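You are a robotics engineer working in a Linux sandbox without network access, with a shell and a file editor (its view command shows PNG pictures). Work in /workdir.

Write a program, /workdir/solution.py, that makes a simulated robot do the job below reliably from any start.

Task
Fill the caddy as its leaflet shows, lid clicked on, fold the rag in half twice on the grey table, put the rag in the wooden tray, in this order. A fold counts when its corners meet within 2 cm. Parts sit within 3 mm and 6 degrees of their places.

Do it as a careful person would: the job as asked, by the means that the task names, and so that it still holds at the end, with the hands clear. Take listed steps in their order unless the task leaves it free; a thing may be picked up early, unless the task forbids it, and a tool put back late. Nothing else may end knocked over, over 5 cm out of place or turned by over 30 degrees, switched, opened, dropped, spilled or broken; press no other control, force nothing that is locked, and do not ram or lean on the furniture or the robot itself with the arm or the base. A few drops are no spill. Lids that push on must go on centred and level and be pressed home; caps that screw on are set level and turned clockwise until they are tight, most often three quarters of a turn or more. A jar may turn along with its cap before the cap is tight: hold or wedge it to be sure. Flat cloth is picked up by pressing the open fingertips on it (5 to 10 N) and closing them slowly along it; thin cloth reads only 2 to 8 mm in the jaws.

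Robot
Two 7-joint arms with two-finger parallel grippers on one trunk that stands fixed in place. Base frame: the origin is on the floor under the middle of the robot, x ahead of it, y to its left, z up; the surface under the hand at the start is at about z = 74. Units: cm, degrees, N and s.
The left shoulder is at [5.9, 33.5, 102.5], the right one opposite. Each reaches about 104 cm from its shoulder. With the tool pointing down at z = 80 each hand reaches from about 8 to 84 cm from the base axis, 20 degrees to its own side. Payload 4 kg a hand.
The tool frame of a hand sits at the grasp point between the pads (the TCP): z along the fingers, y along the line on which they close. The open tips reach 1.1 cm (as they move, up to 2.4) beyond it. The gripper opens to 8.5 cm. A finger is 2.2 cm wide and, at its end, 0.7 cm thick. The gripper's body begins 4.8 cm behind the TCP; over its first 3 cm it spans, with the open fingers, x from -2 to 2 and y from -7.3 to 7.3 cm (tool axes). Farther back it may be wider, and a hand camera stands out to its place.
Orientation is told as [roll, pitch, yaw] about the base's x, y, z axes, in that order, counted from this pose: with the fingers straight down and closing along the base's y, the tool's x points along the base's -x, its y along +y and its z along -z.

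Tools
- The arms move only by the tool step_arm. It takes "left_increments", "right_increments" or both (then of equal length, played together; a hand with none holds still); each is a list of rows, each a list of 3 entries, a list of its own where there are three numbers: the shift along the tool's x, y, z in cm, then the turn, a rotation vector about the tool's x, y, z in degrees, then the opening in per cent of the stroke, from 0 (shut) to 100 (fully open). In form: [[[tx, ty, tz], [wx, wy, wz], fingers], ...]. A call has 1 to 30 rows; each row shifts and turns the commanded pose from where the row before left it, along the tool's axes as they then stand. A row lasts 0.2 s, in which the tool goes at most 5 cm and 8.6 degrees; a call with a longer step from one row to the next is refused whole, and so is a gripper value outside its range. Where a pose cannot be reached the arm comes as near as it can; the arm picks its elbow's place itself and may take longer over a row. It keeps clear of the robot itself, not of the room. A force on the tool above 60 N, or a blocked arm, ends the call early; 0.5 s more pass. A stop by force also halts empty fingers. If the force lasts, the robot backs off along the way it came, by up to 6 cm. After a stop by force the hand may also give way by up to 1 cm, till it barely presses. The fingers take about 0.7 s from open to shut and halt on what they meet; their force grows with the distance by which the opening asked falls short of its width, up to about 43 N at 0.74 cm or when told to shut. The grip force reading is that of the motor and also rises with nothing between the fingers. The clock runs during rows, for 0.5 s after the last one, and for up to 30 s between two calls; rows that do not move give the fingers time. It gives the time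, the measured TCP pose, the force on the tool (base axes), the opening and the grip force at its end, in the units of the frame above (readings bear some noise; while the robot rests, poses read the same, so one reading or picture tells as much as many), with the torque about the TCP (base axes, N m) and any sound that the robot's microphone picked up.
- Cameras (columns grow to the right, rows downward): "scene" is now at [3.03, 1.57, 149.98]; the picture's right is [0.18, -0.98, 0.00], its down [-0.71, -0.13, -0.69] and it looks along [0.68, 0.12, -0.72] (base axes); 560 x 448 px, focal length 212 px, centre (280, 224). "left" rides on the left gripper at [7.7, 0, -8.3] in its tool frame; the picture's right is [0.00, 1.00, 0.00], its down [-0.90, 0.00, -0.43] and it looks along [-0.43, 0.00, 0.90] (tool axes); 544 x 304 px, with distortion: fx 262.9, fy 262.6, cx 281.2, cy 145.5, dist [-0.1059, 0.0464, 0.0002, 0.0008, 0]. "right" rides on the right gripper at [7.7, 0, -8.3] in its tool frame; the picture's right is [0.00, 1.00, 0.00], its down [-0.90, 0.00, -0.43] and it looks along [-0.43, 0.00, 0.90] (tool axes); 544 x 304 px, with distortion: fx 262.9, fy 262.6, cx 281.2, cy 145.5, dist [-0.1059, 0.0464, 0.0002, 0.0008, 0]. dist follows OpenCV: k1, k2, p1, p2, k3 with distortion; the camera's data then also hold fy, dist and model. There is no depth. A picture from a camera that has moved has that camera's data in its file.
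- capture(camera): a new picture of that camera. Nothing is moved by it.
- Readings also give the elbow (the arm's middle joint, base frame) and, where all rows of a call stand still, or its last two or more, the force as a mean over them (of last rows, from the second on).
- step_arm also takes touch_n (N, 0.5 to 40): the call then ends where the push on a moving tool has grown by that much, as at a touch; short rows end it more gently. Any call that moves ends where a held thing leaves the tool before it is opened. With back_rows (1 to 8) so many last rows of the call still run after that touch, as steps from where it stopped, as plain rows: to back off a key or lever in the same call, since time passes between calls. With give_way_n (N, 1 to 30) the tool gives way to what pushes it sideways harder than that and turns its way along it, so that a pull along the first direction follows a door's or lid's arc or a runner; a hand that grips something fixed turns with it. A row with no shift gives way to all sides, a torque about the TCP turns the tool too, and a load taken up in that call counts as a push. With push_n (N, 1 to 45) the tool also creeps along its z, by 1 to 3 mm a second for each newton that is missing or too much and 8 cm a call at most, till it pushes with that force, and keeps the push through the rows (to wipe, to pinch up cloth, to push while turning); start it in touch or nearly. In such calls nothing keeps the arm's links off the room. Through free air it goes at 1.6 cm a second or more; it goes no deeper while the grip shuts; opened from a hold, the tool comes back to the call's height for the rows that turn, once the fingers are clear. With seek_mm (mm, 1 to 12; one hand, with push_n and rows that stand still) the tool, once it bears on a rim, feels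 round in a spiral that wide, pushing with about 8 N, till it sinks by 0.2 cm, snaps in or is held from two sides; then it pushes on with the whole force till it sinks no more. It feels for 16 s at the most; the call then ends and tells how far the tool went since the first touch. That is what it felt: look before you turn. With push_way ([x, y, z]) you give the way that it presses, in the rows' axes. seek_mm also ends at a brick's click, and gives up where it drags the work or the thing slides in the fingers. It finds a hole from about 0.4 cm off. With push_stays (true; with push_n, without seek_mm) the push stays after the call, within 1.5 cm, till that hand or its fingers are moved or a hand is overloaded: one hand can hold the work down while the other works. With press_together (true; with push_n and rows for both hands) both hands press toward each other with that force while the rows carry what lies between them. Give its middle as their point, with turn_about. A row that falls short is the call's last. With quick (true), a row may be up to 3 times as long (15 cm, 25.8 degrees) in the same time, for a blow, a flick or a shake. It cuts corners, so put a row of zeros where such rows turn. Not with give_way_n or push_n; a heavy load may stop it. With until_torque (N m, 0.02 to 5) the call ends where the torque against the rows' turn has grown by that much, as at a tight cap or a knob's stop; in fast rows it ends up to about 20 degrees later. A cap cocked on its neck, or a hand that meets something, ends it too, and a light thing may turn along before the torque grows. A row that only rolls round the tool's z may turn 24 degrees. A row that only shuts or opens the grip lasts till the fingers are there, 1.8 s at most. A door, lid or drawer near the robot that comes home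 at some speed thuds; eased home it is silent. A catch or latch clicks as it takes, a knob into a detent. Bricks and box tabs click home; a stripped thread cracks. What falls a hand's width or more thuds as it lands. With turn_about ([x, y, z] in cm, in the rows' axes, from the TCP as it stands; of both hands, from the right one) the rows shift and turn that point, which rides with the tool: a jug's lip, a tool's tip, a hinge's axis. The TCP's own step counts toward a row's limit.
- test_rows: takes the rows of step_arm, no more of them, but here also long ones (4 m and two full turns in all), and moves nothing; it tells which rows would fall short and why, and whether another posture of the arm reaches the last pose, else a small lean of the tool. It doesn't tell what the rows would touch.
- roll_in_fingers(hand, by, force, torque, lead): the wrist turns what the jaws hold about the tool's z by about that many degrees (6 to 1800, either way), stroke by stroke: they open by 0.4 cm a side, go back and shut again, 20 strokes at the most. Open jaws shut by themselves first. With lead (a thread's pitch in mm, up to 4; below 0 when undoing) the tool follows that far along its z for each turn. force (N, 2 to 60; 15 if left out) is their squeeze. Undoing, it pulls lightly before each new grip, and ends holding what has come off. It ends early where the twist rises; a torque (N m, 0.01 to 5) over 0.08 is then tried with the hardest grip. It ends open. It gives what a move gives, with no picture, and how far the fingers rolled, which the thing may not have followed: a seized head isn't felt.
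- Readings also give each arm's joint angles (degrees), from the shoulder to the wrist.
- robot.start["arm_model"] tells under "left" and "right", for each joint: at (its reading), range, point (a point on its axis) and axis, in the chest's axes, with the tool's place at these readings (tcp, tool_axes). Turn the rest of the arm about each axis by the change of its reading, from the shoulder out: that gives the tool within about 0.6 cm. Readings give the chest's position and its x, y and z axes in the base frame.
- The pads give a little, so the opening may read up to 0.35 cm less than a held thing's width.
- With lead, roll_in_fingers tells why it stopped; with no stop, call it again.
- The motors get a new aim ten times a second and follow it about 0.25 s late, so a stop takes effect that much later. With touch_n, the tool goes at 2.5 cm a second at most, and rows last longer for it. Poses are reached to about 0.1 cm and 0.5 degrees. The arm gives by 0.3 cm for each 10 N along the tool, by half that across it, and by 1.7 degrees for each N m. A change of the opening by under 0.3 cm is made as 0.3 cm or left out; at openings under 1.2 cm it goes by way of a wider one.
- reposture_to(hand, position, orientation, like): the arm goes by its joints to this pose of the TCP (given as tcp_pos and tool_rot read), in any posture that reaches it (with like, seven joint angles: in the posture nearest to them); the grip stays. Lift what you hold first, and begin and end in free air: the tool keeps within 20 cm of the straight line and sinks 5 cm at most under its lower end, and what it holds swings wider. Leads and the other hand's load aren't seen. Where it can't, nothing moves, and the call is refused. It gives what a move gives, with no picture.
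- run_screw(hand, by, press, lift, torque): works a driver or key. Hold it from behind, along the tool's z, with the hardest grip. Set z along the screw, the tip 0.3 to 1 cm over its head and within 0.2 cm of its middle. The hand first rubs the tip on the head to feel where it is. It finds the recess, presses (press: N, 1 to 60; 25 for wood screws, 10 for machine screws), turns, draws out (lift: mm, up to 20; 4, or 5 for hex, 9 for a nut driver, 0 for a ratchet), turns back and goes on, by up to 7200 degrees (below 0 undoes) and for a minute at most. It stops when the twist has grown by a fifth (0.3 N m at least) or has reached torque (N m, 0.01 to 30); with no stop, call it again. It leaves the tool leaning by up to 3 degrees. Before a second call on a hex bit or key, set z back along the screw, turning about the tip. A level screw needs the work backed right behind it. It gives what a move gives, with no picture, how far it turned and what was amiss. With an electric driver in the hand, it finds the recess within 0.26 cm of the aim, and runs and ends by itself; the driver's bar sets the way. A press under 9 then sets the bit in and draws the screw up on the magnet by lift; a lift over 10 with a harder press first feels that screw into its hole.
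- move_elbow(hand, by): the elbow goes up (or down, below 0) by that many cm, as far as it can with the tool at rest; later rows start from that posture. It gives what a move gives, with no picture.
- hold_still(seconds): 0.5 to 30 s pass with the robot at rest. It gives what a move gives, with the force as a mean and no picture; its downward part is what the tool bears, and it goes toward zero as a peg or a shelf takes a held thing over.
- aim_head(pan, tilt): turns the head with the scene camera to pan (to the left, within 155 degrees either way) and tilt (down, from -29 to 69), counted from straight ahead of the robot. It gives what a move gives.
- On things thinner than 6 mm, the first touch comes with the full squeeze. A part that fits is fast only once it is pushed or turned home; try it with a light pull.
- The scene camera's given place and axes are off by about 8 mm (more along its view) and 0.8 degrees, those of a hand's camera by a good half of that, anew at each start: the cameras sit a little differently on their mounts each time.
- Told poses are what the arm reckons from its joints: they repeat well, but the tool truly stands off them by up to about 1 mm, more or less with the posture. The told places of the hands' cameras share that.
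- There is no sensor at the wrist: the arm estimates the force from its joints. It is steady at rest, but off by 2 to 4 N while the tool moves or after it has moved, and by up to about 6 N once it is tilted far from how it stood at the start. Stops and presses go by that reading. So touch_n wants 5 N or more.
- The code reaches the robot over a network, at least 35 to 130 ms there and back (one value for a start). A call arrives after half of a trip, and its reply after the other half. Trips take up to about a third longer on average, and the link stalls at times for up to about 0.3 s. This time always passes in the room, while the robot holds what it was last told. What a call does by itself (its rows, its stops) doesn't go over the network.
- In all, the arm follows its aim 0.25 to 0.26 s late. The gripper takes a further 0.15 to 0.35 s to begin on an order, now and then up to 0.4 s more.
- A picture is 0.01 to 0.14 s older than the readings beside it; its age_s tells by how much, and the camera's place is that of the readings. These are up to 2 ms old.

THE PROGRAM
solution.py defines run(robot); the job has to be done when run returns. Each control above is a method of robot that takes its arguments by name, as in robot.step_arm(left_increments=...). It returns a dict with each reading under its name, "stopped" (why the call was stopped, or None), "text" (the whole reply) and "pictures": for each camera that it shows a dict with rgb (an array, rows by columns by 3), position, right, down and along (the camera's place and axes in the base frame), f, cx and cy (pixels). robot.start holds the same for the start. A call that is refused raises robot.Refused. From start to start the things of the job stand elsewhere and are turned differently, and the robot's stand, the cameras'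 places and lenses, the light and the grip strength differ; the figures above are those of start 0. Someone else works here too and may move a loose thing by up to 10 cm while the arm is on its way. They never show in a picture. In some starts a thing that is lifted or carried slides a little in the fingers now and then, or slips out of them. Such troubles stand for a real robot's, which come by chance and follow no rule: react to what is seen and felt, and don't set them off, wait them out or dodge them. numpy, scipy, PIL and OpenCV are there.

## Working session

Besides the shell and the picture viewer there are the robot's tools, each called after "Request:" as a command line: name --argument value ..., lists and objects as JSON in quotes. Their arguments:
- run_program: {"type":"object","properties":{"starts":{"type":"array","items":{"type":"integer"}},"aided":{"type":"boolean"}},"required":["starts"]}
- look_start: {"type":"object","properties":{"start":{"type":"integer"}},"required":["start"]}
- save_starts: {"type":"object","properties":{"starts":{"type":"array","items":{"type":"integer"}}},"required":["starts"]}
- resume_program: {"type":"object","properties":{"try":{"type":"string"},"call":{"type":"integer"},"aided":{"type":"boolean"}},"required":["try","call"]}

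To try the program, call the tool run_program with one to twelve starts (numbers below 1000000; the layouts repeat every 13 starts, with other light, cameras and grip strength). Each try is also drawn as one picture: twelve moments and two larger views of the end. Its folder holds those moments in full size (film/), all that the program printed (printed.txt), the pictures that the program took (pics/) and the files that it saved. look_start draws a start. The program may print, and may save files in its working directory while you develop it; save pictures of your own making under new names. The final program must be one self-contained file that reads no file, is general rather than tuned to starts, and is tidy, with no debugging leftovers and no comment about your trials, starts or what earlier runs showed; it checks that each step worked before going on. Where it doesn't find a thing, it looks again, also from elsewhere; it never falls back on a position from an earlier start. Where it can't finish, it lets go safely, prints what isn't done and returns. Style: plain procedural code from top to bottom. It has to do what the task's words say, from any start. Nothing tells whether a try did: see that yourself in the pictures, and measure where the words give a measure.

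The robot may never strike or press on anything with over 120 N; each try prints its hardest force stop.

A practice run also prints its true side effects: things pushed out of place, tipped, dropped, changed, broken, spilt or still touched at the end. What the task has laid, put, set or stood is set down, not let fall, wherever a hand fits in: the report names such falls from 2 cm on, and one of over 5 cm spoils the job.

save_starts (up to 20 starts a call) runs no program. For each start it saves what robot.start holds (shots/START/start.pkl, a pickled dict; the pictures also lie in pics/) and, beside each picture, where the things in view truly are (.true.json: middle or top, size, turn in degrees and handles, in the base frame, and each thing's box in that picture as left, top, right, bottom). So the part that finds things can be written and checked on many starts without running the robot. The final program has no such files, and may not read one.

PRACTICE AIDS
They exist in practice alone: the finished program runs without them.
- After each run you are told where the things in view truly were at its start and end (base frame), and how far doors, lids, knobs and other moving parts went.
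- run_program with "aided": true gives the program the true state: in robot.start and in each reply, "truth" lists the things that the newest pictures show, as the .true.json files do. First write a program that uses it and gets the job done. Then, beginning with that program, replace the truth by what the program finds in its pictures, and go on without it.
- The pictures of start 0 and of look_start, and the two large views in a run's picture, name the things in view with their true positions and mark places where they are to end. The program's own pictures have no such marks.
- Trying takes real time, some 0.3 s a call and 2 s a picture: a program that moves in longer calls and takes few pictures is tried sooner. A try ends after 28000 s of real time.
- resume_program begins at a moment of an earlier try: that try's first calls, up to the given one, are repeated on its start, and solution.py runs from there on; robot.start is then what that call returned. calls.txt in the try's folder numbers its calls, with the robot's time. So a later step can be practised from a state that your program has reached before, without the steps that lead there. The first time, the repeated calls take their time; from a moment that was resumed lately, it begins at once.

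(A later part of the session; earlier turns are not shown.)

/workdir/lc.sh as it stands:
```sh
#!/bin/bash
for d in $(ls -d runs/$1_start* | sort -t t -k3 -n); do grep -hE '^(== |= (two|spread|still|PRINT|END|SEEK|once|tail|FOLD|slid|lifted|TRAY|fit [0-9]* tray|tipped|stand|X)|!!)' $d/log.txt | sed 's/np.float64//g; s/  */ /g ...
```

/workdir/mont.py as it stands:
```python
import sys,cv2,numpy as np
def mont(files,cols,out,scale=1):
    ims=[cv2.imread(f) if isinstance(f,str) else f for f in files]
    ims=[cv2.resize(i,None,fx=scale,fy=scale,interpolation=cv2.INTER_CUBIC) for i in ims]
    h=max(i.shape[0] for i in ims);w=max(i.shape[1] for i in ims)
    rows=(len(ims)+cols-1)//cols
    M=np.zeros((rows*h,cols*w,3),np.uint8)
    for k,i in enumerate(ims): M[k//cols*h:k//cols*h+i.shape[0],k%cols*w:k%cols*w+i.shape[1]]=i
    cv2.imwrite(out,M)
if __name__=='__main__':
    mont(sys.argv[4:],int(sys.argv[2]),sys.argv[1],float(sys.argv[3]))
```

```bash
cd /workdir && cat sm.py; echo; cat g27.py; for s in 215 217 213; do echo $s; grep -E '^=|^!!' runs/049_start$s/log.txt | cut -c1-150 | sed -n '1,/END/p'; done
```

```text
import sys,glob,pickle,cv2
from mont import mont
ims=[]
for a in sys.argv[4:]:
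    r,s,idx=a.split(':')
    for i in idx.split(','):
        f=glob.glob(f'runs/{r}_start{s}/snap_{int(i):02d}_*.pkl')[0]
        im=pickle.load(open(f,'rb'))[0]['rgb'][...,::-1].copy();cv2.putText(im,f.split('snap_')[1][:-4],(5,16),0,.5,(0,0,255),1);ims.append(im)
mont(ims,int(sys.argv[2]),'v/'+sys.argv[1]+'.png',float(sys.argv[3]))

import sys,cv2,numpy as np
from mont import mont
ims=[]
for f in sys.argv[3:]:
    f,*box=f.split(':')
    im=cv2.imread('runs/'+f)
    if box:
        x0,y0,x1,y1=map(int,box[0].split(','));im=im[y0:y1,x0:x1];im=cv2.resize(im,(560,int(560*(y1-y0)/(x1-x0))),interpolation=cv2.INTER_CUBIC)
    ims.append(im)
mont(ims,int(sys.argv[1]),'v/a.png',float(sys.argv[2]))
215
== start 215
= fit 3 caddy search 0.84 err [ 0.09 -0.24  0.  ] -0.1
= calib [ 0.09 -0.09  0.03  0.19 -0.19  0.11] [0.99 0.99 0.98 0.99 0.99]
= fit 6 caddy calib 0.00 err [ 0.03 -0.03  0.  ] 0.1
= fit 6 lid search 0.77 err [ 0.18 -0.13  0.  ] 97.0
= fit 6 damper search 0.74 err [ 0.03 -0.1   0.  ] -82.0
= fit 6 brush search 0.81 err [ 0.12 -0.04 -0.05] 0.2
= fit 8 jar search 0.40 err [ 2.49 -2.34  1.  ] 102.0
= fit 9 jar label 0.20 err [-1.73  3.44  1.  ] 102.0
= PRINT Trying again: the jar is not where it was seen
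= fit 10 caddy  0.99 err [ 0.04 -0.02  0.  ] 0.0
= fit 13 jar search 0.67 err [ 0.1  -0.05  0.  ] 102.0
= fit 14 jar label 0.90 err [0.02 0.02 0.  ] 102.0
= fit 15 jar label 0.65 err [ 0.02 -0.08  0.  ] 102.0
= fit 15 jar yaw 11.23 err [-0.11 -0.03  0.  ] 1.0
= plan jar [  3.59 179.     0.   182.04]
= fit 16 jar  0.82 err [-0.09 -0.    0.  ] 1.0
= fit 17 jar held 0.90 err [-0.12  0.04  0.05] 1.0 slip [ 0.09 -0.04  0.04]
= fit 17 caddy  0.90 err [0.08 0.06 0.  ] 0.1
= touch jar [0.1  0.01 1.6 ] [-0.5, 0.0, 1.1] False
= touch jar [ 0.02 -0.01  1.56] [-2.0, 0.5, -0.1] False
= touch jar [ 0.   -0.01  0.03] [0.4, -0.9, 0.7] False
= fit 18 jar  0.98 err [-0.33 -0.02 -1.  ] 1.1
= fit 18 caddy  0.87 err [ 0.07 -0.01  0.  ] 0.4
= fit 19 jar label 0.16 err [ 0.37 -0.   -1.  ] 1.1
= PRINT Trying again: the jar is not where it was seen
= fit 20 caddy  0.88 err [ 0.05 -0.07  0.  ] 0.3
= fit 23 jar search 0.53 err [-0.07  0.08  0.  ] 99.0
= fit 24 jar label 0.98 err [-0.01  0.02  0.  ] 99.0
= fit 25 jar label 0.73 err [ 0.02 -0.04  0.  ] 99.0
= fit 25 jar yaw 26.18 err [ 0.11 -0.01  0.  ] 0.0
= plan jar [  3.6  181.     0.   181.28]
= fit 26 jar  0.98 err [ 0.02 -0.02  0.  ] 0.0
= fit 27 jar held 0.84 err [-0.19 -0.03 -0.01] -0.7 slip [0.1  0.05 0.02]
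= fit 27 caddy  0.89 err [ 0.04 -0.    0.  ] 0.4
= touch jar [-0.13 -0.05  1.38] [-1.3, -0.1, 0.0] False
= touch jar [0.06 0.01 0.04] [-0.5, 1.5, 1.8] False
= fit 28 jar  0.98 err [0.01 0.01 0.  ] -0.6
= fit 28 caddy  0.86 err [ 0.06 -0.    0.  ] -0.3
= fit 29 jar label 0.67 err [0.03 0.01 0.  ] -0.6
= fit 30 jar label 0.69 err [-0.02 -0.    0.  ] -0.6
= fit 30 jar yaw 61.64 err [-0.   -0.02  0.  ] 1.0
= check jar [-0.03 -0.03  0.  ] 2.3
= plan lid [  3.59 170.     0.   180.  ]
= fit 31 lid  0.86 err [-0.02  0.01  0.  ] 97.0
= fit 32 lid held 0.95 err [ 0.   -0.01  0.09] -10.0 slip [ 0.01  0.   -0.02]
= fit 32 jar  0.92 err [0.02 0.02 0.  ] 1.0
= touch lid [ 0.06 -0.03  0.28] [-0.2, -0.6, 1.6] False
= press 25 [ 0.11 -0.   -0.03] True
= fit 33 lid  0.98 err [-0.07 -0.02  0.  ] -10.0
= check lid [0.01 0.03 0.  ] 0.0
= plan damper [  2.87 200.     8.   200.  ]
= fit 34 damper  0.98 err [ 0.01 -0.03  0.  ] -82.0
= fit 35 damper held 0.96 err [-0.01  0.04  0.08] 178.7 slip [ 0.07 -0.05 -0.17]
= fit 35 caddy  0.85 err [ 0.03 -0.    0.  ] -0.4
= touch damper [-0.02  0.01  0.02] [1.3, 0.9, 1.8] True
= fit 36 damper  0.98 err [0.   0.02 0.  ] 178.6
= fit 36 caddy  0.64 err [0.03 0.01 0.  ] -0.4
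= check damper [0.01 0.04 0.  ] 0.0
= plan brush [  2.34 109.22   0.    80.62]
= fit 37 brush  0.91 err [ 0.01  0.02 -0.05] 0.0
= fit 38 brush held 0.49 err [-0.36  0.   -0.57] -0.4 slip [ 0.04 -0.02  0.04]
= fit 38 caddy  0.58 err [ 0.12 -0.01  0.  ] -0.2
= touch brush [ 0.05  0.12 -0.6 ] [0.2, -0.1, 4.8] True
= fit 39 brush  0.94 err [-0.   -0.04  0.  ] 0.1
= fit 39 caddy  0.65 err [ 0.07 -0.04  0.  ] -0.3
= check brush [-0.03 -0.28  0.  ] 0.5
= plan brush [  1.66 261.14   0.   260.67]
= fit 40 brush  0.85 err [ 0.06 -0.01  0.  ] 0.2
= fit 41 brush held 0.74 err [ 0.12 -0.04  0.1 ] -0.3 slip [-0.07  0.03  0.06]
= fit 41 caddy  0.73 err [0.06 0.02 0.  ] -0.3
= touch brush [ 0.04 -0.03  0.15] [-0.1, 0.8, 1.1] True
= fit 42 brush  0.85 err [ 0.08 -0.04  0.  ] -0.0
= fit 42 caddy  0.71 err [ 0.03 -0.03  0.  ] -0.3
= check brush [ 0.06 -0.01  0.  ] 0.3
= END jar [ 0.    0.14 -0.  ] 1.0 lid [-5.    2.14  1.  ] damper [-0.05 -0.   -0.  ] brush [ 0.02  0.06 -0.  ] 0.0
217
== start 217
= fit 3 caddy search 0.63 err [ 1.4  -0.09  0.  ] 0.8
= calib [ 0.04  0.35  1.42  0.79 -0.04 -0.35] [0.98 0.99 0.98 0.99 0.99]
= fit 6 caddy calib 0.00 err [-0.07  0.01  0.  ] 0.2
= fit 6 jar search 0.40 err [-1.67  3.1   1.  ] 108.0
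= fit 6 lid search 0.83 err [ 0.1  -0.13  0.  ] 42.0
= fit 6 damper search 0.91 err [-0.03 -0.02  0.  ] 170.0
= fit 6 brush search 0.81 err [ 0.11  0.03 -0.05] -0.6
= fit 7 jar label 0.08 err [-1.7   3.52  1.  ] 108.0
= PRINT Trying again: the jar is not where it was seen
= fit 8 caddy  0.99 err [-0.02 -0.1   0.  ] 0.3
= fit 11 jar search 0.83 err [-0.05  0.09  0.  ] 108.0
= fit 12 jar label 0.98 err [0.01 0.07 0.  ] 108.0
= fit 13 jar label 0.98 err [ 0.08 -0.06  0.  ] 108.0
= fit 13 jar yaw 42.08 err [ 0.1  -0.03  0.  ] -1.0
= plan jar [  2.69  71.    -8.   108.27]
= fit 14 jar  0.98 err [-0.03  0.08  0.  ] -1.0
= PRINT Trying again: the jaws missed the jar
= fit 15 caddy  0.99 err [-0.02 -0.11  0.  ] 0.2
= fit 18 jar search 0.96 err [-0.14  0.08  0.  ] 113.0
= fit 19 jar label 0.96 err [-0.03  0.03  0.  ] 113.0
= fit 20 jar label 0.98 err [ 0.1  -0.04  0.  ] 113.0
= fit 20 jar yaw 44.88 err [0.15 0.06 0.  ] -2.0
= plan jar [  0.04  55.   -14.    98.24]
= fit 21 jar  0.98 err [-0.02  0.07  0.  ] -2.0
!!  t=153.1  | r [70.01 -16.02 88.31] [-0.4 -13.7 60.4] F[-0.8 -1.7 -0.2] w3.65 J[14 49 8 62 -19 61 -120] stopped in row 5 (right hand): the held thin
= PRINT Trying again: stopped in row 5 (right hand): the held thing left the tool; the commanded pose is now the measured one
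= fit 22 caddy  0.99 err [-0.  -0.1  0. ] 0.3
= fit 25 jar search 0.92 err [-0.    0.06  0.  ] 113.0
= fit 26 jar label 0.94 err [0.01 0.09 0.  ] 113.0
= fit 27 jar label 0.98 err [ 0.09 -0.12  0.  ] 113.0
= fit 27 jar yaw 43.04 err [ 0.05 -0.04  0.  ] -2.0
= plan jar [ 0.38 45.   -8.   88.26]
= fit 28 jar  0.96 err [0.09 0.05 0.  ] -2.0
= fit 29 jar held 0.98 err [-0.02  0.02  0.04] 2.3 slip [-0.07 -0.02  0.03]
= fit 29 caddy  0.63 err [0.05 0.04 0.  ] 0.2
= touch jar [-0.06  0.    0.08] [-0.4, -0.8, 0.8] False
= fit 30 jar  0.96 err [-0.06  0.07  0.  ] 2.2
= fit 30 caddy  0.74 err [0.04 0.02 0.  ] 0.0
= fit 31 jar label 0.86 err [ 0.17 -0.04  0.  ] 2.2
= fit 32 jar label 0.98 err [0.01 0.09 0.  ] 2.2
= fit 32 jar yaw 70.97 err [-0.02  0.09  0.  ] 0.0
= check jar [-0.1   0.02  0.  ] -2.0
= plan lid [  2.89 180.    14.   190.  ]
= fit 33 lid  0.98 err [-0.03 -0.11  0.  ] 42.0
= fit 34 lid held 0.89 err [ 0.02 -0.01  0.06] -49.0 slip [-0.12 -0.02 -0.03]
= fit 34 jar  0.96 err [ 0.   -0.08  0.  ] 0.0
= touch lid [-0.01  0.02  0.27] [-1.0, 0.0, 0.8] False
= press 25 [ 0.03  0.04 -0.07] True
= fit 35 lid  0.98 err [-0.03 -0.03  0.  ] -49.0
= check lid [0.08 0.05 0.  ] 0.0
= plan damper [  2.81  50.    -8.   170.  ]
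= fit 36 damper  0.98 err [0.05 0.06 0.  ] 168.0
= fit 37 damper held 0.67 err [ 0.06 -0.03  0.07] -26.0 slip [-0.17  0.04  0.06]
= fit 37 caddy  0.73 err [ 0.04 -0.07  0.  ] 0.2
!!  t=297.3  | r [50.86 -32.14 86.6] [0.2 -8.0 170.1] F[0.4 0.1 0.9] w2.71 J[-9 37 -14 92 8 60 -17] stopped in row 3 (right hand): the held thing left
= PRINT Trying again: stopped in row 3 (right hand): the held thing left the tool; the commanded pose is now the measured one
= fit 38 caddy  0.66 err [-0.03 -0.06  0.  ] 0.3
= fit 41 damper search 0.88 err [-0.07 -0.01  0.  ] 33.0
= plan damper [  3.44 150.     0.   150.  ]
= fit 42 damper  0.98 err [ 0.06 -0.02  0.  ] 33.0
= fit 43 damper held 0.98 err [ 0.04 -0.09  0.04] -38.7 slip [-0.03  0.1   0.07]
= fit 43 caddy  0.66 err [ 0.01 -0.05  0.  ] 0.2
= touch damper [0.11 0.   0.04] [0.5, -0.5, -0.2] True
= fit 44 damper  0.98 err [-0.03 -0.01  0.  ] -38.8
= fit 44 caddy  0.63 err [ 0.03 -0.06  0.  ] 0.1
= check damper [0.06 0.01 0.  ] 0.1
= plan brush [  2.37 234.41   0.   288.13]
= fit 45 brush  0.84 err [ 0.01 -0.07 -0.05] -0.4
= fit 46 brush held 0.74 err [ 0.06 -0.04  0.1 ] 0.1 slip [ 0.02 -0.01 -0.02]
= fit 46 caddy  0.75 err [0.1 0.  0. ] 0.2
= touch brush [0.02 0.01 0.12] [-0.5, -0.6, 0.6] True
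= fit 47 brush  0.85 err [ 0.06 -0.01  0.  ] 0.2
= fit 47 caddy  0.66 err [0.1  0.03 0.  ] 0.2
= check brush [0.01 0.01 0.  ] 0.0
= END jar [-0.01  0.05 -0.  ] -2.0 lid [-5.01  2.05  1.  ] damper [ 0.01  0.16 -0.  ] brush [-0.04  0.05 -0.  ] 0.0
213
== start 213
= fit 3 caddy search 0.72 err [-0.06  0.17  0.  ] -0.1
= calib [ 0.42 -0.12 -1.    0.14  0.5  -0.21] [1.   0.98 1.   0.87 0.94]
= fit 6 caddy calib 0.00 err [0.03 0.02 0.  ] -0.2
= fit 6 jar search 0.63 err [ 0.08 -0.12  0.  ] 65.0
= fit 6 lid search 0.72 err [ 0.11 -0.07  0.  ] 12.0
= fit 6 damper search 0.88 err [ 0.11 -0.12  0.  ] -75.0
= fit 6 brush search 0.79 err [ 0.11 -0.02 -0.05] 0.3
= fit 7 jar label 0.88 err [ 0.1  -0.01  0.  ] 65.0
= fit 8 jar label 0.98 err [-0.01 -0.05  0.  ] 65.0
= fit 8 jar yaw 31.78 err [-0.14  0.05  0.  ] 1.0
= plan jar [ 3.09 36.    0.   97.84]
= fit 9 jar  0.98 err [ 0.05 -0.04  0.  ] 1.0
= fit 10 jar held 0.92 err [-0.06  0.06  0.07] 0.8 slip [-0.06  0.   -0.17]
= fit 10 caddy  0.99 err [0.11 0.03 0.  ] -0.1
= touch jar [-0.01 -0.03  0.08] [-1.1, 0.2, 0.4] False
= fit 11 jar  0.98 err [-0.01 -0.01  0.  ] 0.9
= fit 11 caddy  0.80 err [ 0.05 -0.04  0.  ] 0.1
= fit 12 jar label 0.98 err [ 0.07 -0.01  0.  ] 0.9
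= fit 13 jar label 0.98 err [ 0.02 -0.01  0.  ] 0.9
= fit 13 jar yaw 58.46 err [-0.   -0.02  0.  ] 0.0
= check jar [-0.01 -0.01  0.  ] -1.1
= plan lid [  2.95 210.     0.   160.  ]
= fit 14 lid  0.78 err [ 0.   -0.07  0.  ] 12.0
= fit 15 lid held 0.95 err [0.02 0.02 0.18] 59.0 slip [ 0.06  0.01 -0.06]
= fit 15 jar  0.98 err [0.02 0.01 0.  ] 0.0
= touch lid [ 0.01 -0.05  0.33] [-0.4, 1.5, 0.9] False
= press 25 [ 0.12 -0.08 -0.05] True
= fit 16 lid  0.98 err [-0.04  0.01  0.  ] 59.0
= check lid [-0.05  0.03  0.  ] 0.0
= plan damper [  3.59 170.     0.   160.  ]
= fit 17 damper  0.98 err [0.04 0.02 0.  ] -75.0
= PRINT Trying again: the jaws missed the damper
= fit 18 caddy  0.80 err [-0.06 -0.01  0.  ] 0.1
= fit 21 damper search 0.97 err [-0.   -0.01  0.  ] -84.0
= plan damper [  3.36  80.     0.   160.  ]
= fit 22 damper  0.98 err [0.02 0.   0.  ] -84.0
= fit 23 damper held 0.98 err [-0.02  0.06  0.  ] -165.9 slip [-0.07 -0.04  0.09]
= fit 23 caddy  0.69 err [-0.02  0.02  0.  ] -0.1
= touch damper [-0.01 -0.03  0.05] [0.5, -1.1, 1.9] True
= fit 24 damper  0.98 err [-0.34 -0.01 -1.  ] -166.1
= fit 24 caddy  0.68 err [-0.01  0.01  0.  ] -0.0
= check damper [-0.27  0.1  -1.  ] -0.0
= plan damper [  3.58 157.94   0.   157.94]
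= fit 25 damper  0.98 err [-0.   -0.02  0.  ] -166.1
= fit 26 damper held 0.98 err [0.05 0.05 0.09] -167.0 slip [-0.07 -0.02 -0.05]
= fit 26 caddy  0.68 err [0.   0.03 0.  ] -0.1
= touch damper [ 0.02 -0.02  0.05] [0.1, -0.4, 2.8] True
= fit 27 damper  0.98 err [-0.31 -0.04 -1.  ] -166.1
= fit 27 caddy  0.67 err [0.01 0.01 0.  ] -0.0
= check damper [-0.24  0.14 -1.  ] -0.0
= plan damper [  3.58 157.9    0.   157.9 ]
= fit 28 damper  0.98 err [ 0.03 -0.05  0.  ] -166.1
= fit 29 damper held 0.98 err [ 0.07 -0.01  0.08] -167.0 slip [-0.13  0.03 -0.1 ]
= fit 29 caddy  0.69 err [0.01 0.   0.  ] -0.1
= touch damper [ 0.05 -0.01  0.09] [-0.1, 0.2, 0.5] True
= fit 30 damper  0.98 err [-0.35 -0.03 -1.  ] -167.1
= fit 30 caddy  0.67 err [ 0.01 -0.02  0.  ] -0.0
= check damper [-0.29  0.12 -1.  ] -0.1
= plan damper [  3.58 157.9    0.   157.9 ]
= fit 31 damper  0.98 err [-0.02 -0.01  0.  ] -167.1
= fit 32 damper held 0.98 err [0.   0.04 0.04] -167.0 slip [ 0.   -0.02 -0.04]
= fit 32 caddy  0.69 err [-0.02  0.01  0.  ] -0.1
= touch damper [ 0.04 -0.05  0.03] [-0.6, -1.2, 0.2] True
= fit 33 damper  0.98 err [0.01 0.01 0.  ] -167.1
= fit 33 caddy  0.68 err [ 0.   -0.01  0.  ] -0.0
= check damper [ 0.03 -0.05  0.  ] -0.1
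= plan brush [  2.48  93.33   0.   177.99]
= fit 34 brush  0.92 err [ 0.02  0.06 -0.05] 0.1
= fit 35 brush held 0.65 err [-0.01 -0.02  0.2 ] -0.0 slip [ 0.04 -0.02  0.05]
= fit 35 caddy  0.60 err [ 0.01 -0.01  0.  ] -0.1
= touch brush [-0.06  0.02  0.15] [0.7, -0.5, 0.9] True
= fit 36 brush  0.92 err [0.   0.01 0.  ] -0.5
= fit 36 caddy  0.73 err [-0.   -0.03  0.  ] -0.0
= check brush [-0.08 -0.05  0.  ] -0.4
= END jar [-0.07 -0.08 -0.  ] -1.0 lid [-5.07  1.92  1.  ] damper [ 0.03 -0.02 -0.  ] brush [-0.08 -0.   -0.  ] 0.0
```

```bash
cd /workdir && for r in 042 043 049; do ./lc.sh $r 150 | grep -E '==|once|tail|FOLD|TRAY' | sed 's/ w [0-9.]* [0-9.]*//; s/ h [0-9.].*//' ; done
```

```text
== start 45
= once seen [-0.7 0.4] true [0.2 0.7] 03 [-0.5 -0.3] 12 [-0.8 -0.3]
= tail seen [4.4 -0. ] true [4.4 0.4] 03 [-0.6 -0.2] 12 [0.8 -0.6]
= FOLD seen [-0.2 0.5] true [-0.1 0.4] 03 [-0.7 -0.3] 12 [0.8 -0.6] top [-0.2 -0.1] MAX 1.1
= TRAY true [-8.6 -6.3] 03 [-0.4 -0.5] 12 [0.6 -0.4] top [0.1 -0.1] MAX 0.7
== start 77
= once seen [-0.1 0.4] true [0.3 0.4] 03 [-0.6 -0.5] 12 [-0.8 -0.3]
= tail seen [4.8 0. ] true [4.6 0.5] 03 [-0.7 -0.3] 12 [0.7 -0.4]
= FOLD seen [-0.2 0.7] true [-0.1 0.5] 03 [-0.7 -0.4] 12 [0.8 -0.3] top [0.2 0.2] MAX 1.0
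= TRAY true [-8.9 -6.3] 03 [-0.6 -0.5] 12 [0.6 -0.2] top [0.5 -0. ] MAX 1.1
== start 83
= once seen [-0.6 0.5] true [0.3 0.7] 03 [-0.5 -0.4] 12 [-0.9 -0.5]
= tail seen [4.5 0.6] true [4.5 1. ] 03 [-0.4 -0.3] 12 [0.7 -0.3]
= FOLD seen [-0.6 0.7] true [0.1 0.1] 03 [-0.7 -0.6] 12 [0.7 -0.2] top [0.4 0. ] MAX 1.3
= TRAY true [-8.6 -7.1] 03 [-0.4 -0.8] 12 [0.8 -0.3] top [0.2 0.2] MAX 0.9
== start 84
= once seen [-0.2 0.5] true [0.1 0.6] 03 [-0.5 -0.3] 12 [-0.9 -0.2]
= tail seen [3.5 0.1] true [3.4 0.6] 03 [-0.6 -0. ] 12 [0.9 -0.6]
= FOLD seen [-0.2 0.9] true [-0.1 0.6] 03 [-0.5 -0.3] 12 [0.9 -0.5] top [-0. 0.2] MAX 1.0
= TRAY true [-9.3 -6.9] 03 [-0.3 -0.6] 12 [0.8 -0.4] top [-0. -0.2] MAX 0.9
== start 87
= once seen [-0.4 0.2] true [0.5 0.3] 03 [-0.6 -0.4] 12 [-0.9 -0.5]
= tail seen [4. 0.1] true [4.1 0.8] 03 [-0.7 -0.2] 12 [0.8 -0.7]
= FOLD seen [-0.4 0.9] true [0. 0.7] 03 [-1. -0.] 12 [0.8 -0.7] top [-0.2 -0.1] MAX 1.2
= TRAY true [-8. -6.8] 03 [-0.9 -0.3] 12 [0.8 -0.5] top [-0.2 -0.1] MAX 1.1
== start 88
= once seen [-0. 0.1] true [0.5 0.1] 03 [-0.7 -0.3] 12 [-1. -0.4]
= tail seen [4.2 -0. ] true [4.1 0.6] 03 [-0.7 -0.2] 12 [0.8 -0.6]
= FOLD seen [-0.2 0.7] true [-0. 0.5] 03 [-0.8 -0.3] 12 [0.9 -0.6] top [0. 0.5] MAX 1.1
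= TRAY true [-8.7 -6.3] 03 [-1.1 -0.1] 12 [1.1 -0.5] top [-0.4 0.6] MAX 1.7
== start 89
= once seen [-0.3 -0.1] true [0.2 0.4] 03 [-0.6 -0.4] 12 [-0.9 -0.2]
= tail seen [4.5 0.9] true [4.2 1.6] 03 [-0.6 -0.2] 12 [0.8 -0.6]
= FOLD seen [-0.4 0.9] true [-0.3 0.8] 03 [-1.1 0.2] 12 [0.9 -0.6] top [-0.1 -0. ] MAX 1.2
= TRAY true [-8.8 -6.9] 03 [-1. -0.1] 12 [0.7 -0.3] top [-0.1 -0.3] MAX 1.0
== start 97
= once seen [-0.5 0.3] true [0.2 0.6] 03 [-0.5 -0.3] 12 [-0.9 -0.4]
= tail seen [3.7 0.1] true [3.6 0.7] 03 [-0.7 -0.2] 12 [0.9 -0.5]
= FOLD seen [-0.2 0.5] true [-0.1 0.5] 03 [-0.9 -0.3] 12 [1. -0.5] top [-0. -0.] MAX 1.1
= TRAY true [-7.8 -7.1] 03 [-0.9 -0.6] 12 [0.9 -0.5] top [-0.1 -0.2] MAX 1.1
== start 86
== start 90
= once seen [-0.7 0.2] true [0.3 0.4] 03 [-0.6 -0.4] 12 [-0.9 -0.5]
= tail seen [3.8 -0.1] true [3.8 0.4] 03 [-0.7 -0.2] 12 [0.9 -0.7]
= FOLD seen [-0.6 0.7] true [-0.1 0.5] 03 [-1. -0.2] 12 [0.9 -0.7] top [-0.4 0. ] MAX 1.4
= TRAY true [-9.3 -6.5] 03 [-0.5 -0.7] 12 [1. -0.6] top [-0.3 -0.3] MAX 1.2
== start 91
= once seen [-0.5 -0.1] true [-0. 1.3] 03 [0. -2.4] 12 [-0.2 -1.7]
= tail seen [4.4 0.4] true [4.5 1.5] 03 [-0.5 -1.3] 12 [1. -1.4]
= FOLD seen [0.2 0.6] true [0. 1.3] 03 [-0.4 -2.1] 12 [1.1 -1.4] top [-0.1 0.1] MAX 2.2
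= TRAY true [-9.7 -5.9] 03 [-0. -2.1] 12 [1. -1.1] top [-0.5 -0. ] MAX 2.1
== start 92
= once seen [-0.6 0.6] true [0.1 0.8] 03 [-0.5 -0.3] 12 [-0.7 -0.3]
= tail seen [4.9 0.8] true [4.7 1.1] 03 [-0.3 -0.3] 12 [0.6 -0.2]
= FOLD seen [-0.2 0.5] true [-0. 0.3] 03 [-0.5 -0.5] 12 [0.6 -0.2] top [0.4 0.2] MAX 1.1
= TRAY true [-9.3 -5.6] 03 [-0.4 -0.6] 12 [0.7 -0.1] top [0.5 -0. ] MAX 1.0
== start 93
= once seen [-0.7 0.2] true [0. 0.5] 03 [-0.5 -0.4] 12 [-0.9 -0.5]
= tail seen [4.3 0.4] true [4. 1.] 03 [-0.5 -0.2] 12 [0.8 -0.6]
= FOLD seen [-0.4 0.9] true [-0.3 0.7] 03 [-0.7 -0.4] 12 [0.9 -0.5] top [-0.1 0.1] MAX 1.0
= TRAY true [-8.4 -6.1] 03 [-0.7 -0.5] 12 [0.9 -0.4] top [-0.2 0.1] MAX 1.1
== start 94
= once seen [-0.4 -0.1] true [0.5 -0. ] 03 [-0.8 -0.3] 12 [-0.8 -0.4]
= tail seen [3.8 0.3] true [3.8 0.9] 03 [-1. -0.1] 12 [1. -0.7]
= FOLD seen [-0.4 1.1] true [-0.1 0.6] 03 [-1. -0.] 12 [1.1 -0.7] top [-0.3 0.3] MAX 1.5
= TRAY true [-9.1 -7. ] 03 [-0.8 -0. ] 12 [1. -0.7] top [-0.4 0.1] MAX 1.4
== start 95
= once seen [-0.3 0.3] true [0.2 0.6] 03 [-0.5 -0.4] 12 [-0.7 -0.4]
= tail seen [3.8 0.8] true [3.6 1.3] 03 [-0.4 -0.3] 12 [0.6 -0.2]
= FOLD seen [-0.2 0.5] true [-0.1 0.5] 03 [-0.5 -0.5] 12 [0.7 -0.2] top [0.1 0.2] MAX 0.8
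= TRAY true [-9. -7.3] 03 [-0.3 -0.7] 12 [0.6 -0.1] top [0.3 -0.1] MAX 0.8
== start 96
= once seen [-0.7 0.3] true [-0.2 0.8] 03 [-0.4 -0.6] 12 [-0.7 -0.4]
= tail seen [4.9 -1.4] true [4.7 -1. ] 03 [-0.4 -0.4] 12 [0.7 0. ]
= FOLD seen [-0.2 0.7] true [-0.2 0.5] 03 [-0.6 -0.4] 12 [0.6 -0.1] top [0.1 0.3] MAX 0.8
= TRAY true [-10. -6.8] 03 [-0.5 -0.5] 12 [0.6 0. ] top [0.2 -0. ] MAX 0.8
== start 98
= once seen [-0.8 0.2] true [-0. 0.8] 03 [-0.2 -0.7] 12 [-0.7 -0.3]
= tail seen [5.1 -1.4] true [5.2 -1.2] 03 [-0.5 -0.5] 12 [0.7 -0.2]
= FOLD seen [-0. 0.6] true [0. 0.4] 03 [-0.6 -0.7] 12 [0.7 -0.2] top [-0.3 0.4] MAX 1.0
= TRAY true [-8.5 -6.8] 03 [-0.4 -0.8] 12 [0.8 -0.2] top [-0.3 0.2] MAX 1.0
== start 99
= once seen [-0.4 0.1] true [0.6 0.1] 03 [-0.7 -0.3] 12 [-0.9 -0.6]
= tail seen [4.3 0.2] true [4.3 0.8] 03 [-0.8 -0.1] 12 [0.9 -0.7]
= FOLD seen [-0.2 0.7] true [0.1 0.6] 03 [-1.1 -0.1] 12 [0.9 -0.8] top [-0.1 -0.2] MAX 1.3
= TRAY true [-8.2 -6.5] 03 [-1. -0.2] 12 [0.7 -0.3] top [-0.1 -0.4] MAX 1.1
== start 208
== start 209
= once seen [-0.2 0. ] true [0.6 0.1] 03 [-0.6 -0.5] 12 [-0.8 -0.4]
= tail seen [4.3 0.4] true [4.3 1. ] 03 [-0.7 -0.2] 12 [0.9 -0.7]
= FOLD seen [-0.2 0.9] true [0.1 0.5] 03 [-1. -0.1] 12 [0.9 -0.6] top [0.2 -0.1] MAX 1.2
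= TRAY true [-9.5 -6.1] 03 [-0.9 -0.2] 12 [0.9 -0.6] top [-0.1 -0.1] MAX 1.1
== start 210
= once seen [-0.7 0.4] true [0.4 0.7] 03 [-0.6 -0.3] 12 [-0.9 -0.6]
= tail seen [3.4 -0.4] true [3.6 0.2] 03 [-0.7 -0.2] 12 [1.1 -0.8]
= FOLD seen [-0.4 0.7] true [0. 0.6] 03 [-1. -0.4] 12 [1.1 -0.9] top [-0.5 -0.1] MAX 1.6
= TRAY true [-8.7 -6.9] 03 [-0.6 -0.7] 12 [1. -0.6] top [-0.7 -0.3] MAX 1.6
== start 211
= once seen [-0. 0.6] true [0.4 0.5] 03 [-0.5 -0.4] 12 [-0.8 -0.3]
= tail seen [4.6 0.5] true [4.5 0.7] 03 [-0.3 -0.3] 12 [0.7 0. ]
= FOLD seen [-0.4 0.7] true [0. 0.4] 03 [-0.6 -0.5] 12 [0.6 0. ] top [0.2 0.5] MAX 1.1
= TRAY true [-8.9 -6.1] 03 [-0.3 -0.8] 12 [0.6 -0.1] top [0.1 0.5] MAX 1.0
== start 212
= once seen [-0.5 0. ] true [0.2 0.4] 03 [-0.5 -0.3] 12 [-1. -0.5]
= tail seen [3.5 -0.2] true [3.5 0.5] 03 [-0.8 -0.2] 12 [1. -0.7]
= FOLD seen [-0.4 0.7] true [-0.1 0.6] 03 [-1. -0.1] 12 [1. -0.7] top [-0.3 -0. ] MAX 1.4
= TRAY true [-8.7 -5.6] 03 [-0.9 -0.3] 12 [1. -0.6] top [-0.4 -0.2] MAX 1.4
== start 213
= once seen [-0.3 0.2] true [0.2 0.4] 03 [-0.5 -0.5] 12 [-0.8 -0.3]
= tail seen [4.3 0.2] true [4.2 0.6] 03 [-0.6 -0.3] 12 [0.7 -0.2]
= FOLD seen [-0.4 0.7] true [-0.1 0.5] 03 [-0.7 -0.4] 12 [0.7 -0.3] top [-0. 0.1] MAX 0.8
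= TRAY true [-8.9 -7. ] 03 [-0.4 -0.6] 12 [0.5 -0.3] top [0.4 -0.1] MAX 0.9
== start 214
= once seen [-0.2 0.1] true [0.3 0.3] 03 [-0.5 -0.5] 12 [-0.9 -0.5]
= tail seen [3.7 0.3] true [3.7 0.9] 03 [-0.7 -0.1] 12 [0.9 -0.7]
= FOLD seen [-0.2 0.7] true [-0. 0.6] 03 [-0.9 -0.3] 12 [0.9 -0.7] top [-0.2 0.1] MAX 1.2
= TRAY true [-8.9 -6.7] 03 [-0.6 -0.5] 12 [0.9 -0.4] top [-0.1 -0.3] MAX 1.0
== start 215
= once seen [-0.5 0.7] true [0.1 0.9] 03 [-0.5 -0.3] 12 [-0.7 -0.3]
= tail seen [3.6 0.3] true [3.4 0.8] 03 [-0.5 -0.2] 12 [0.7 -0.4]
= FOLD seen [-0.2 0.7] true [0.1 0.3] 03 [-0.6 -0.5] 12 [0.8 -0.4] top [0.4 -0.1] MAX 1.3
= TRAY true [-8.7 -7.3] 03 [-0.5 -0.7] 12 [0.8 -0.3] top [0.2 -0.3] MAX 0.9
== start 216
= once seen [-0.9 -0.4] true [0.6 0.2] 03 [-0.7 -0.2] 12 [-0.9 -0.5]
= tail seen [3.2 -0. ] true [3.5 0.7] 03 [-0.9 -0. ] 12 [0.9 -0.7]
= FOLD seen [-0.8 1.3] true [-0.1 0.8] 03 [-1.2 0.4] 12 [0.9 -0.7] top [-0.8 0.2] MAX 2.0
= TRAY true [-8.8 -6.8] 03 [-1.1 -0. ] 12 [0.9 -0.6] top [-1.2 0.2] MAX 2.3
== start 217
= once seen [-0.4 0.3] true [0.6 0.4] 03 [-0.7 -0.3] 12 [-0.9 -0.5]
= tail seen [4.1 -0.9] true [4.3 -0.5] 03 [-0.7 -0.2] 12 [0.9 -0.5]
= FOLD seen [-0.4 0.9] true [0.1 0.4] 03 [-0.8 -0.3] 12 [1. -0.5] top [-0. 0.4] MAX 1.1
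= TRAY true [-9.1 -6.3] 03 [-0.8 -0.3] 12 [1. -0.5] top [-0.4 0.4] MAX 1.4
```

```bash
cd /workdir && sed -n '/END/,$p' runs/049_start216/log.txt | cut -c1-260 | grep -vE '^  t=' ; ls runs/049_start216/snap*; sed -n '/= once/,/= FOLD/p' runs/049_start216/log.txt | cut -c1-240
```

```text
= END jar [-0.16  0.09 -0.  ] 1.0 lid [-5.16  2.09  1.  ] damper [-0.06  0.01 -0.  ] brush [-0.06  0.1  -0.  ] 1.0
  picture 26 find_spread_rag
  picture 27 find_spread_rag
= two [-0.33  0.2  -0.2   0.33 -0.07  0.4  -0.33  0.4 ] [np.float64(34.930095859919064), np.float64(35.14615578862243)]
  picture 28 find_spread_rag
= spread 1.0 err [-0.1 -0.3 -0.   0.1 -0.4  0.2 -0.3 -0.3] edge -0.26
= fit 28 tray search 0.73 err [-0.4  -0.22  0.  ] 179.8
  picture 29 pinch_sides
= still there 0.6893939393939394
  picture 30 find_corner
= once w 0.28 2.39 seen [-0.9 -0.4] true [0.6 0.2] 03 [-0.7 -0.2] 12 [-0.9 -0.5]
= X elbow [35.2, -28.91, 132.5] [31.9, 24.7, 134.6]
  picture 31 find_corner
= tail w 0.28 0.24 seen [ 3.2 -0. ] true [3.5 0.7] 03 [-0.9 -0. ] 12 [ 0.9 -0.7]
  picture 32 check_folded
= FOLD w 2.37 2.39 seen [-0.8  1.3] true [-0.1  0.8] 03 [-1.2  0.4] 12 [ 0.9 -0.7] top [-0.8  0.2] MAX 2.0 h 76.5 [-4.9  18.59 15.01  0.93]
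  picture 33 find_corner
= slid w 7.69 2.39 seen [-0.5 -0.6] true [ 1.  -0.3] 03 [-1.1  0.3] 12 [ 0.9 -0.7] top [-1.1  0.4] MAX 2.3 h 76.4
  picture 34 put_in_tray
= fit 34 tray  0.85 err [-0.14  0.07  0.  ] -179.9
= lifted w 0.69 0.48 true [7.2 9.5] 03 [-1.2  0.2] 12 [ 1.2 -0.3] top [-1.4  0.2] MAX 2.6 h 95.8
  picture 35 look_with_left
= fit 35 tray  0.72 err [ 0.07 -0.42  0.  ] 179.9
= TRAY w 8.53 2.39 true [-8.8 -6.8] 03 [-1.1 -0. ] 12 [ 0.9 -0.6] top [-1.2  0.2] MAX 2.3 h 76.9 [-3.46 17.69 15.03  0.92] [-8.59 -8.39] [9.79 7.19]
runs/049_start216/snap_01_find_rag_roughly.pkl
runs/049_start216/snap_02_lookout_pictures.pkl
runs/049_start216/snap_03_lookout_pictures.pkl
runs/049_start216/snap_04_calibrate.pkl
runs/049_start216/snap_05_calibrate.pkl
runs/049_start216/snap_06_calibrate.pkl
runs/049_start216/snap_07_read_label.pkl
runs/049_start216/snap_08_read_label.pkl
runs/049_start216/snap_09_hover_over.pkl
runs/049_start216/snap_10_line_up.pkl
runs/049_start216/snap_11_is_in_place.pkl
runs/049_start216/snap_12_read_label.pkl
runs/049_start216/snap_13_read_label.pkl
runs/049_start216/snap_14_hover_over.pkl
runs/049_start216/snap_15_line_up.pkl
runs/049_start216/snap_16_is_in_place.pkl
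runs/049_start216/snap_17_hover_over.pkl
runs/049_start216/snap_18_line_up.pkl
runs/049_start216/snap_19_is_in_place.pkl
runs/049_start216/snap_20_hover_over.pkl
runs/049_start216/snap_21_line_up.pkl
runs/049_start216/snap_22_is_in_place.pkl
runs/049_start216/snap_23_hover_over.pkl
runs/049_start216/snap_24_line_up.pkl
runs/049_start216/snap_25_is_in_place.pkl
runs/049_start216/snap_26_find_spread_rag.pkl
runs/049_start216/snap_27_find_spread_rag.pkl
runs/049_start216/snap_28_find_spread_rag.pkl
runs/049_start216/snap_29_pinch_sides.pkl
runs/049_start216/snap_30_find_corner.pkl
runs/049_start216/snap_31_find_corner.pkl
runs/049_start216/snap_32_check_folded.pkl
runs/049_start216/snap_33_find_corner.pkl
runs/049_start216/snap_34_put_in_tray.pkl
runs/049_start216/snap_35_look_with_left.pkl
= once w 0.28 2.39 seen [-0.9 -0.4] true [0.6 0.2] 03 [-0.7 -0.2] 12 [-0.9 -0.5]
  t=262.1  | r [32.83 4.83 82.15] [-28.0 0.0 180.0] F[-1.1 2.0 1.1] w7.99 J[22 35 -25 123 -48 9 6]  
  t=264.6  | r [33.11 4.83 74.38] [-36.1 -0.4 -179.8] F[-1.4 2.3 0.0] w7.99 J[1 64 -50 126 -36 -18 13]  
  t=267.0  | r [33.22 8.47 77.83] [-45.0 0.2 179.8] F[-1.0 2.1 -2.6] w7.99 J[-3 69 -59 127 -30 -23 12]  
  t=269.7  | r [33.48 4.81 75.91] [-45.5 0.2 -179.7] F[-0.6 6.5 4.4] w0.24 J[-9 73 -58 129 -25 -22 15]  
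  t=270.9  | r [33.48 4.81 75.91] [-45.5 0.2 -179.7] F[-0.6 6.6 4.5] w0.24 J[-9 73 -58 129 -25 -22 15]  
  t=274.4  | l [26.25 15.45 112.71] [11.7 10.2 177.7] F[1.0 -1.0 -0.4] w0.28 J[37 -18 1 108 -4 75 -32] | r [25.93 3.15 111.78] [-29.5 -20.1 179.9] F[-0.4 2.0 -1.8] w0.24 J[8 9 -32 95 -31 74 -37]  
  t=277.8  | l [26.31 15.19 98.67] [12.1 9.9 178.2] F[0.6 0.0 -0.3] w0.28 J[36 -12 0 131 -6 46 -29] | r [25.72 2.98 97.93] [-29.7 -20.0 179.7] F[-1.6 1.8 0.6] w0.24 J[10 18 -32 113 -34 50 -24]  
  t=281.5  | l [60.3 14.12 91.88] [12.2 0.0 177.9] F[-0.9 0.7 0.3] w0.28 J[19 40 12 74 -21 66 1] | r [58.56 1.77 91.06] [-30.4 0.0 179.9] F[-2.4 1.9 -0.1] w0.24 J[9 45 -20 76 -18 50 -12]  
= X elbow [35.2, -28.91, 132.5] [31.9, 24.7, 134.6]
  picture 31 find_corner
= tail w 0.28 0.24 seen [ 3.2 -0. ] true [3.5 0.7] 03 [-0.9 -0. ] 12 [ 0.9 -0.7]
  t=286.4  | l [43.3 17.5 80.64] [11.7 4.7 178.1] F[0.6 -0.1 1.5] w0.28 J[17 31 3 122 -31 24 17] | r [41.77 4.67 79.21] [-44.9 -0.3 -179.7] F[-0.7 2.7 -0.5] w0.24 J[-10 61 -51 116 -29 0 14]  
  t=288.6  | l [40.83 17.62 78.35] [12.2 5.2 178.1] F[0.8 0.4 0.6] w0.28 J[12 33 -4 127 -36 15 22] | r [39.47 4.78 76.94] [-44.7 0.3 179.9] F[-1.0 3.3 0.9] w0.24 J[-10 66 -53 120 -27 -8 15]  
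  t=291.0  | r [39.48 5.62 77.8] [-44.7 0.3 179.9] F[-1.1 1.0 -1.1] w2.39 J[-8 65 -53 120 -28 -8 14] | l [40.84 17.62 78.37] [12.2 5.2 178.1] F[0.7 0.7 0.8] w2.37 J[12 33 -4 127 -36 15 22]  
  t=293.3  | r [39.51 1.15 80.74] [-44.7 0.3 179.8] F[-0.5 2.8 -1.8] w2.39 J[-16 59 -54 123 -27 -2 14] | l [40.8 17.59 83.39] [12.2 5.3 178.2] F[0.0 0.4 0.4] w2.37 J[18 25 4 125 -30 25 15]  
  t=295.9  | r [47.47 -5.18 95.3] [-0.4 -0.1 179.9] F[-0.7 0.4 -0.2] w2.39 J[31 30 -4 84 2 66 -35] | l [48.78 17.56 97.35] [0.0 -0.1 177.8] F[-1.6 2.4 -0.6] w2.37 J[33 24 20 91 -8 67 -10]  
  picture 32 check_folded
= FOLD w 2.37 2.39 seen [-0.8  1.3] true [-0.1  0.8] 03 [-1.2  0.4] 12 [ 0.9 -0.7] top [-0.8  0.2] MAX 2.0 h 76.5 [-4.9  18.59 15.01  0.93]
```

```bash
cd /workdir && sed -n '/= once/,/= FOLD/p' runs/049_start211/log.txt | cut -c1-240
```

```text
= once w 0.24 2.45 seen [-0.   0.6] true [0.4 0.5] 03 [-0.5 -0.4] 12 [-0.8 -0.3]
  t=264.7  | r [33.12 5.62 82.03] [-27.9 0.1 179.7] F[-0.3 1.5 2.2] w7.97 J[26 35 -22 121 -52 10 9]  
  t=266.5  | r [33.44 5.69 74.31] [-36.1 0.0 -179.7] F[-0.6 0.4 0.9] w7.97 J[1 65 -52 125 -41 -20 19]  
  t=268.6  | r [33.51 9.15 77.75] [-45.0 -0.1 179.8] F[-0.4 -1.0 0.6] w7.97 J[-3 70 -60 126 -34 -23 16]  
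  t=271.4  | r [33.68 5.56 75.9] [-45.5 0.2 -179.7] F[-0.2 5.2 5.2] w0.24 J[-9 74 -59 128 -29 -23 18]  
  t=272.5  | r [33.68 5.57 75.9] [-45.5 0.2 -179.7] F[-0.2 5.2 5.2] w0.24 J[-9 74 -59 128 -29 -23 18]  
  t=276.1  | l [26.79 15.45 112.73] [12.1 9.9 178.0] F[0.3 0.9 -0.8] w0.24 J[34 -17 0 107 -5 75 -30] | r [26.09 3.94 111.83] [-29.8 -20.0 179.9] F[0.3 0.5 0.4] w0.24 J[14 9 -27 95 -32 74 -37]  
  t=279.5  | l [26.88 15.35 98.82] [12.0 10.0 178.0] F[0.1 -0.7 -2.4] w0.29 J[33 -11 -1 130 -7 47 -27] | r [25.93 3.59 97.9] [-29.9 -20.0 179.9] F[1.2 3.3 2.1] w0.24 J[14 18 -27 112 -35 51 -23]  
  t=283.2  | l [60.71 14.16 91.81] [12.2 0.3 177.9] F[0.1 -1.9 0.5] w0.29 J[18 40 10 73 -20 66 0] | r [58.8 2.38 91.01] [-29.9 -0.1 180.0] F[-0.1 3.2 1.7] w0.24 J[12 45 -16 75 -21 52 -11]  
= X elbow [35.0, -27.41, 132.4] [32.28, 25.29, 134.41]
  picture 31 find_corner
= tail w 0.29 0.24 seen [4.6 0.5] true [4.5 0.7] 03 [-0.3 -0.3] 12 [0.7 0. ]
  t=287.9  | l [45.22 18.05 80.75] [11.9 4.8 178.0] F[1.4 -0.3 -0.5] w0.24 J[14 32 1 118 -27 25 14] | r [43.43 5.83 79.29] [-44.8 -0.2 180.0] F[-0.4 2.1 1.1] w0.24 J[-7 61 -49 112 -34 3 18]  
  t=290.0  | l [42.82 18.0 78.37] [11.8 4.8 178.0] F[-1.7 -0.4 -2.2] w0.24 J[12 34 -3 123 -30 18 17] | r [41.06 5.88 76.87] [-45.0 0.1 -180.0] F[0.7 1.4 0.4] w0.24 J[-8 66 -52 116 -32 -5 19]  
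  t=292.2  | r [41.13 6.72 77.73] [-44.9 0.1 -180.0] F[0.3 -1.5 0.7] w2.35 J[-7 65 -52 116 -33 -4 18] | l [42.81 18.0 78.36] [11.8 4.8 178.0] F[-1.7 -0.1 -2.0] w2.35 J[11 34 -3 123 -30 18 17]  
  t=294.5  | r [40.99 2.28 80.66] [-44.9 0.1 180.0] F[0.8 0.6 0.6] w2.35 J[-14 59 -52 120 -32 1 18] | l [42.86 18.09 83.36] [11.8 4.9 178.0] F[0.3 0.7 -0.9] w2.35 J[15 26 2 121 -26 27 12]  
  t=297.2  | r [48.89 -4.06 95.28] [-0.3 0.2 179.6] F[-0.6 2.2 -0.7] w2.35 J[33 32 -1 80 0 68 -34] | l [50.76 18.09 97.37] [0.0 -0.1 177.9] F[0.2 1.0 -0.3] w2.35 J[29 26 16 88 -8 68 -9]  
  picture 32 check_folded
= FOLD w 2.35 2.35 seen [-0.4  0.7] true [0.  0.4] 03 [-0.6 -0.5] 12 [0.6 0. ] top [0.2 0.5] MAX 1.1 h 76.6 [-4.24 18.61 15.56  0.94]
```

```bash
cd /workdir && cat x3.py 2>/dev/null || cat src/x3.py; cat build.py ed.py; cat x2.py src/x2.py 2>/dev/null
```

```text
def peek(tag,turn,origin):
    r=state['robot'].capture(camera='right');t={t['name']:t for t in r.get('truth',[])}.get('rag')
    if t and tag=='low':
        B=np.array([turn@-Y,turn@X,Z]);c=(np.array(t['own_corners'])-origin)@B.T;note('= X',tag,c[1].round(1),c[2].round(1))
def install(name): pass
def note_end(): pass
import sys,glob,re
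final='final' in sys.argv
fs=[f for f in sorted(glob.glob('/workdir/src/*.py')) if not(final and 'debug' in f)]
s=''.join(open(f).read() for f in fs)
if final: s=''.join(l for l in s.splitlines(True) if not l.rstrip().endswith('#dbg'))
else:
    for a in sys.argv[1:]: s+='\n'+open(a).read()
    s+='''
_run=run
def run(robot):
    import traceback
    try: _run(robot)
    except Exception as e:
        note('!! CRASH',traceback.format_exc().replace('\\n',' | ')[-700:]);builtins.print('CRASH',repr(e)[:100])
def print(*a): a[0]=='Done:' or note('= PRINT',*a)
'''
open('/workdir/solution.py','w').write(s.rstrip()+'\n');print(len(s.splitlines()),'lines')
def sub(f,a,b,n=1):
    f='/workdir/src/'+f;s=open(f).read();assert s.count(a)>=1,(f,a);open(f,'w').write(s.replace(a,b) if n==0 else s.replace(a,b,n))
def between(f,a,b,new):
    f='/workdir/src/'+f;s=open(f).read();i=s.index(a);j=s.index(b,i+1) if b else len(s);open(f,'w').write(s[:i]+new+s[j:])
_carry=carry;DONE=set()
def carry(name,position,axes,foot):
    k=int(os.getcwd().split('start')[-1]);rng=np.random.default_rng(k+len(name))
    if k>=64 and name not in DONE and name!='brush' and (name!='lid' or k%2):
        DONE.add(name);p,R=tool('right');g=state['opening']['right'];yaw=attitude('right',p,R)[3]
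        q=p+rng.uniform(.3,1)*(place_of(name)[:3]-p)*(1 if name=='jar' else .7);q[2]=p[2]+(4 if name=='jar' else 8)
        move({'right':[(np.r_[p[:2],q[2]],R,g),(q,R,g)]})
        q[2]=p[2]+4
        move({'right':[(q,pointing(easy_yaw('right',q)+rng.uniform(-60,60),50 if name!='lid' else 10),g)]})
        jaws(['right'],[8]*3);state['opening']['right']=8
        raise Trouble('test drop')
    return _carry(name,position,axes,foot)
```

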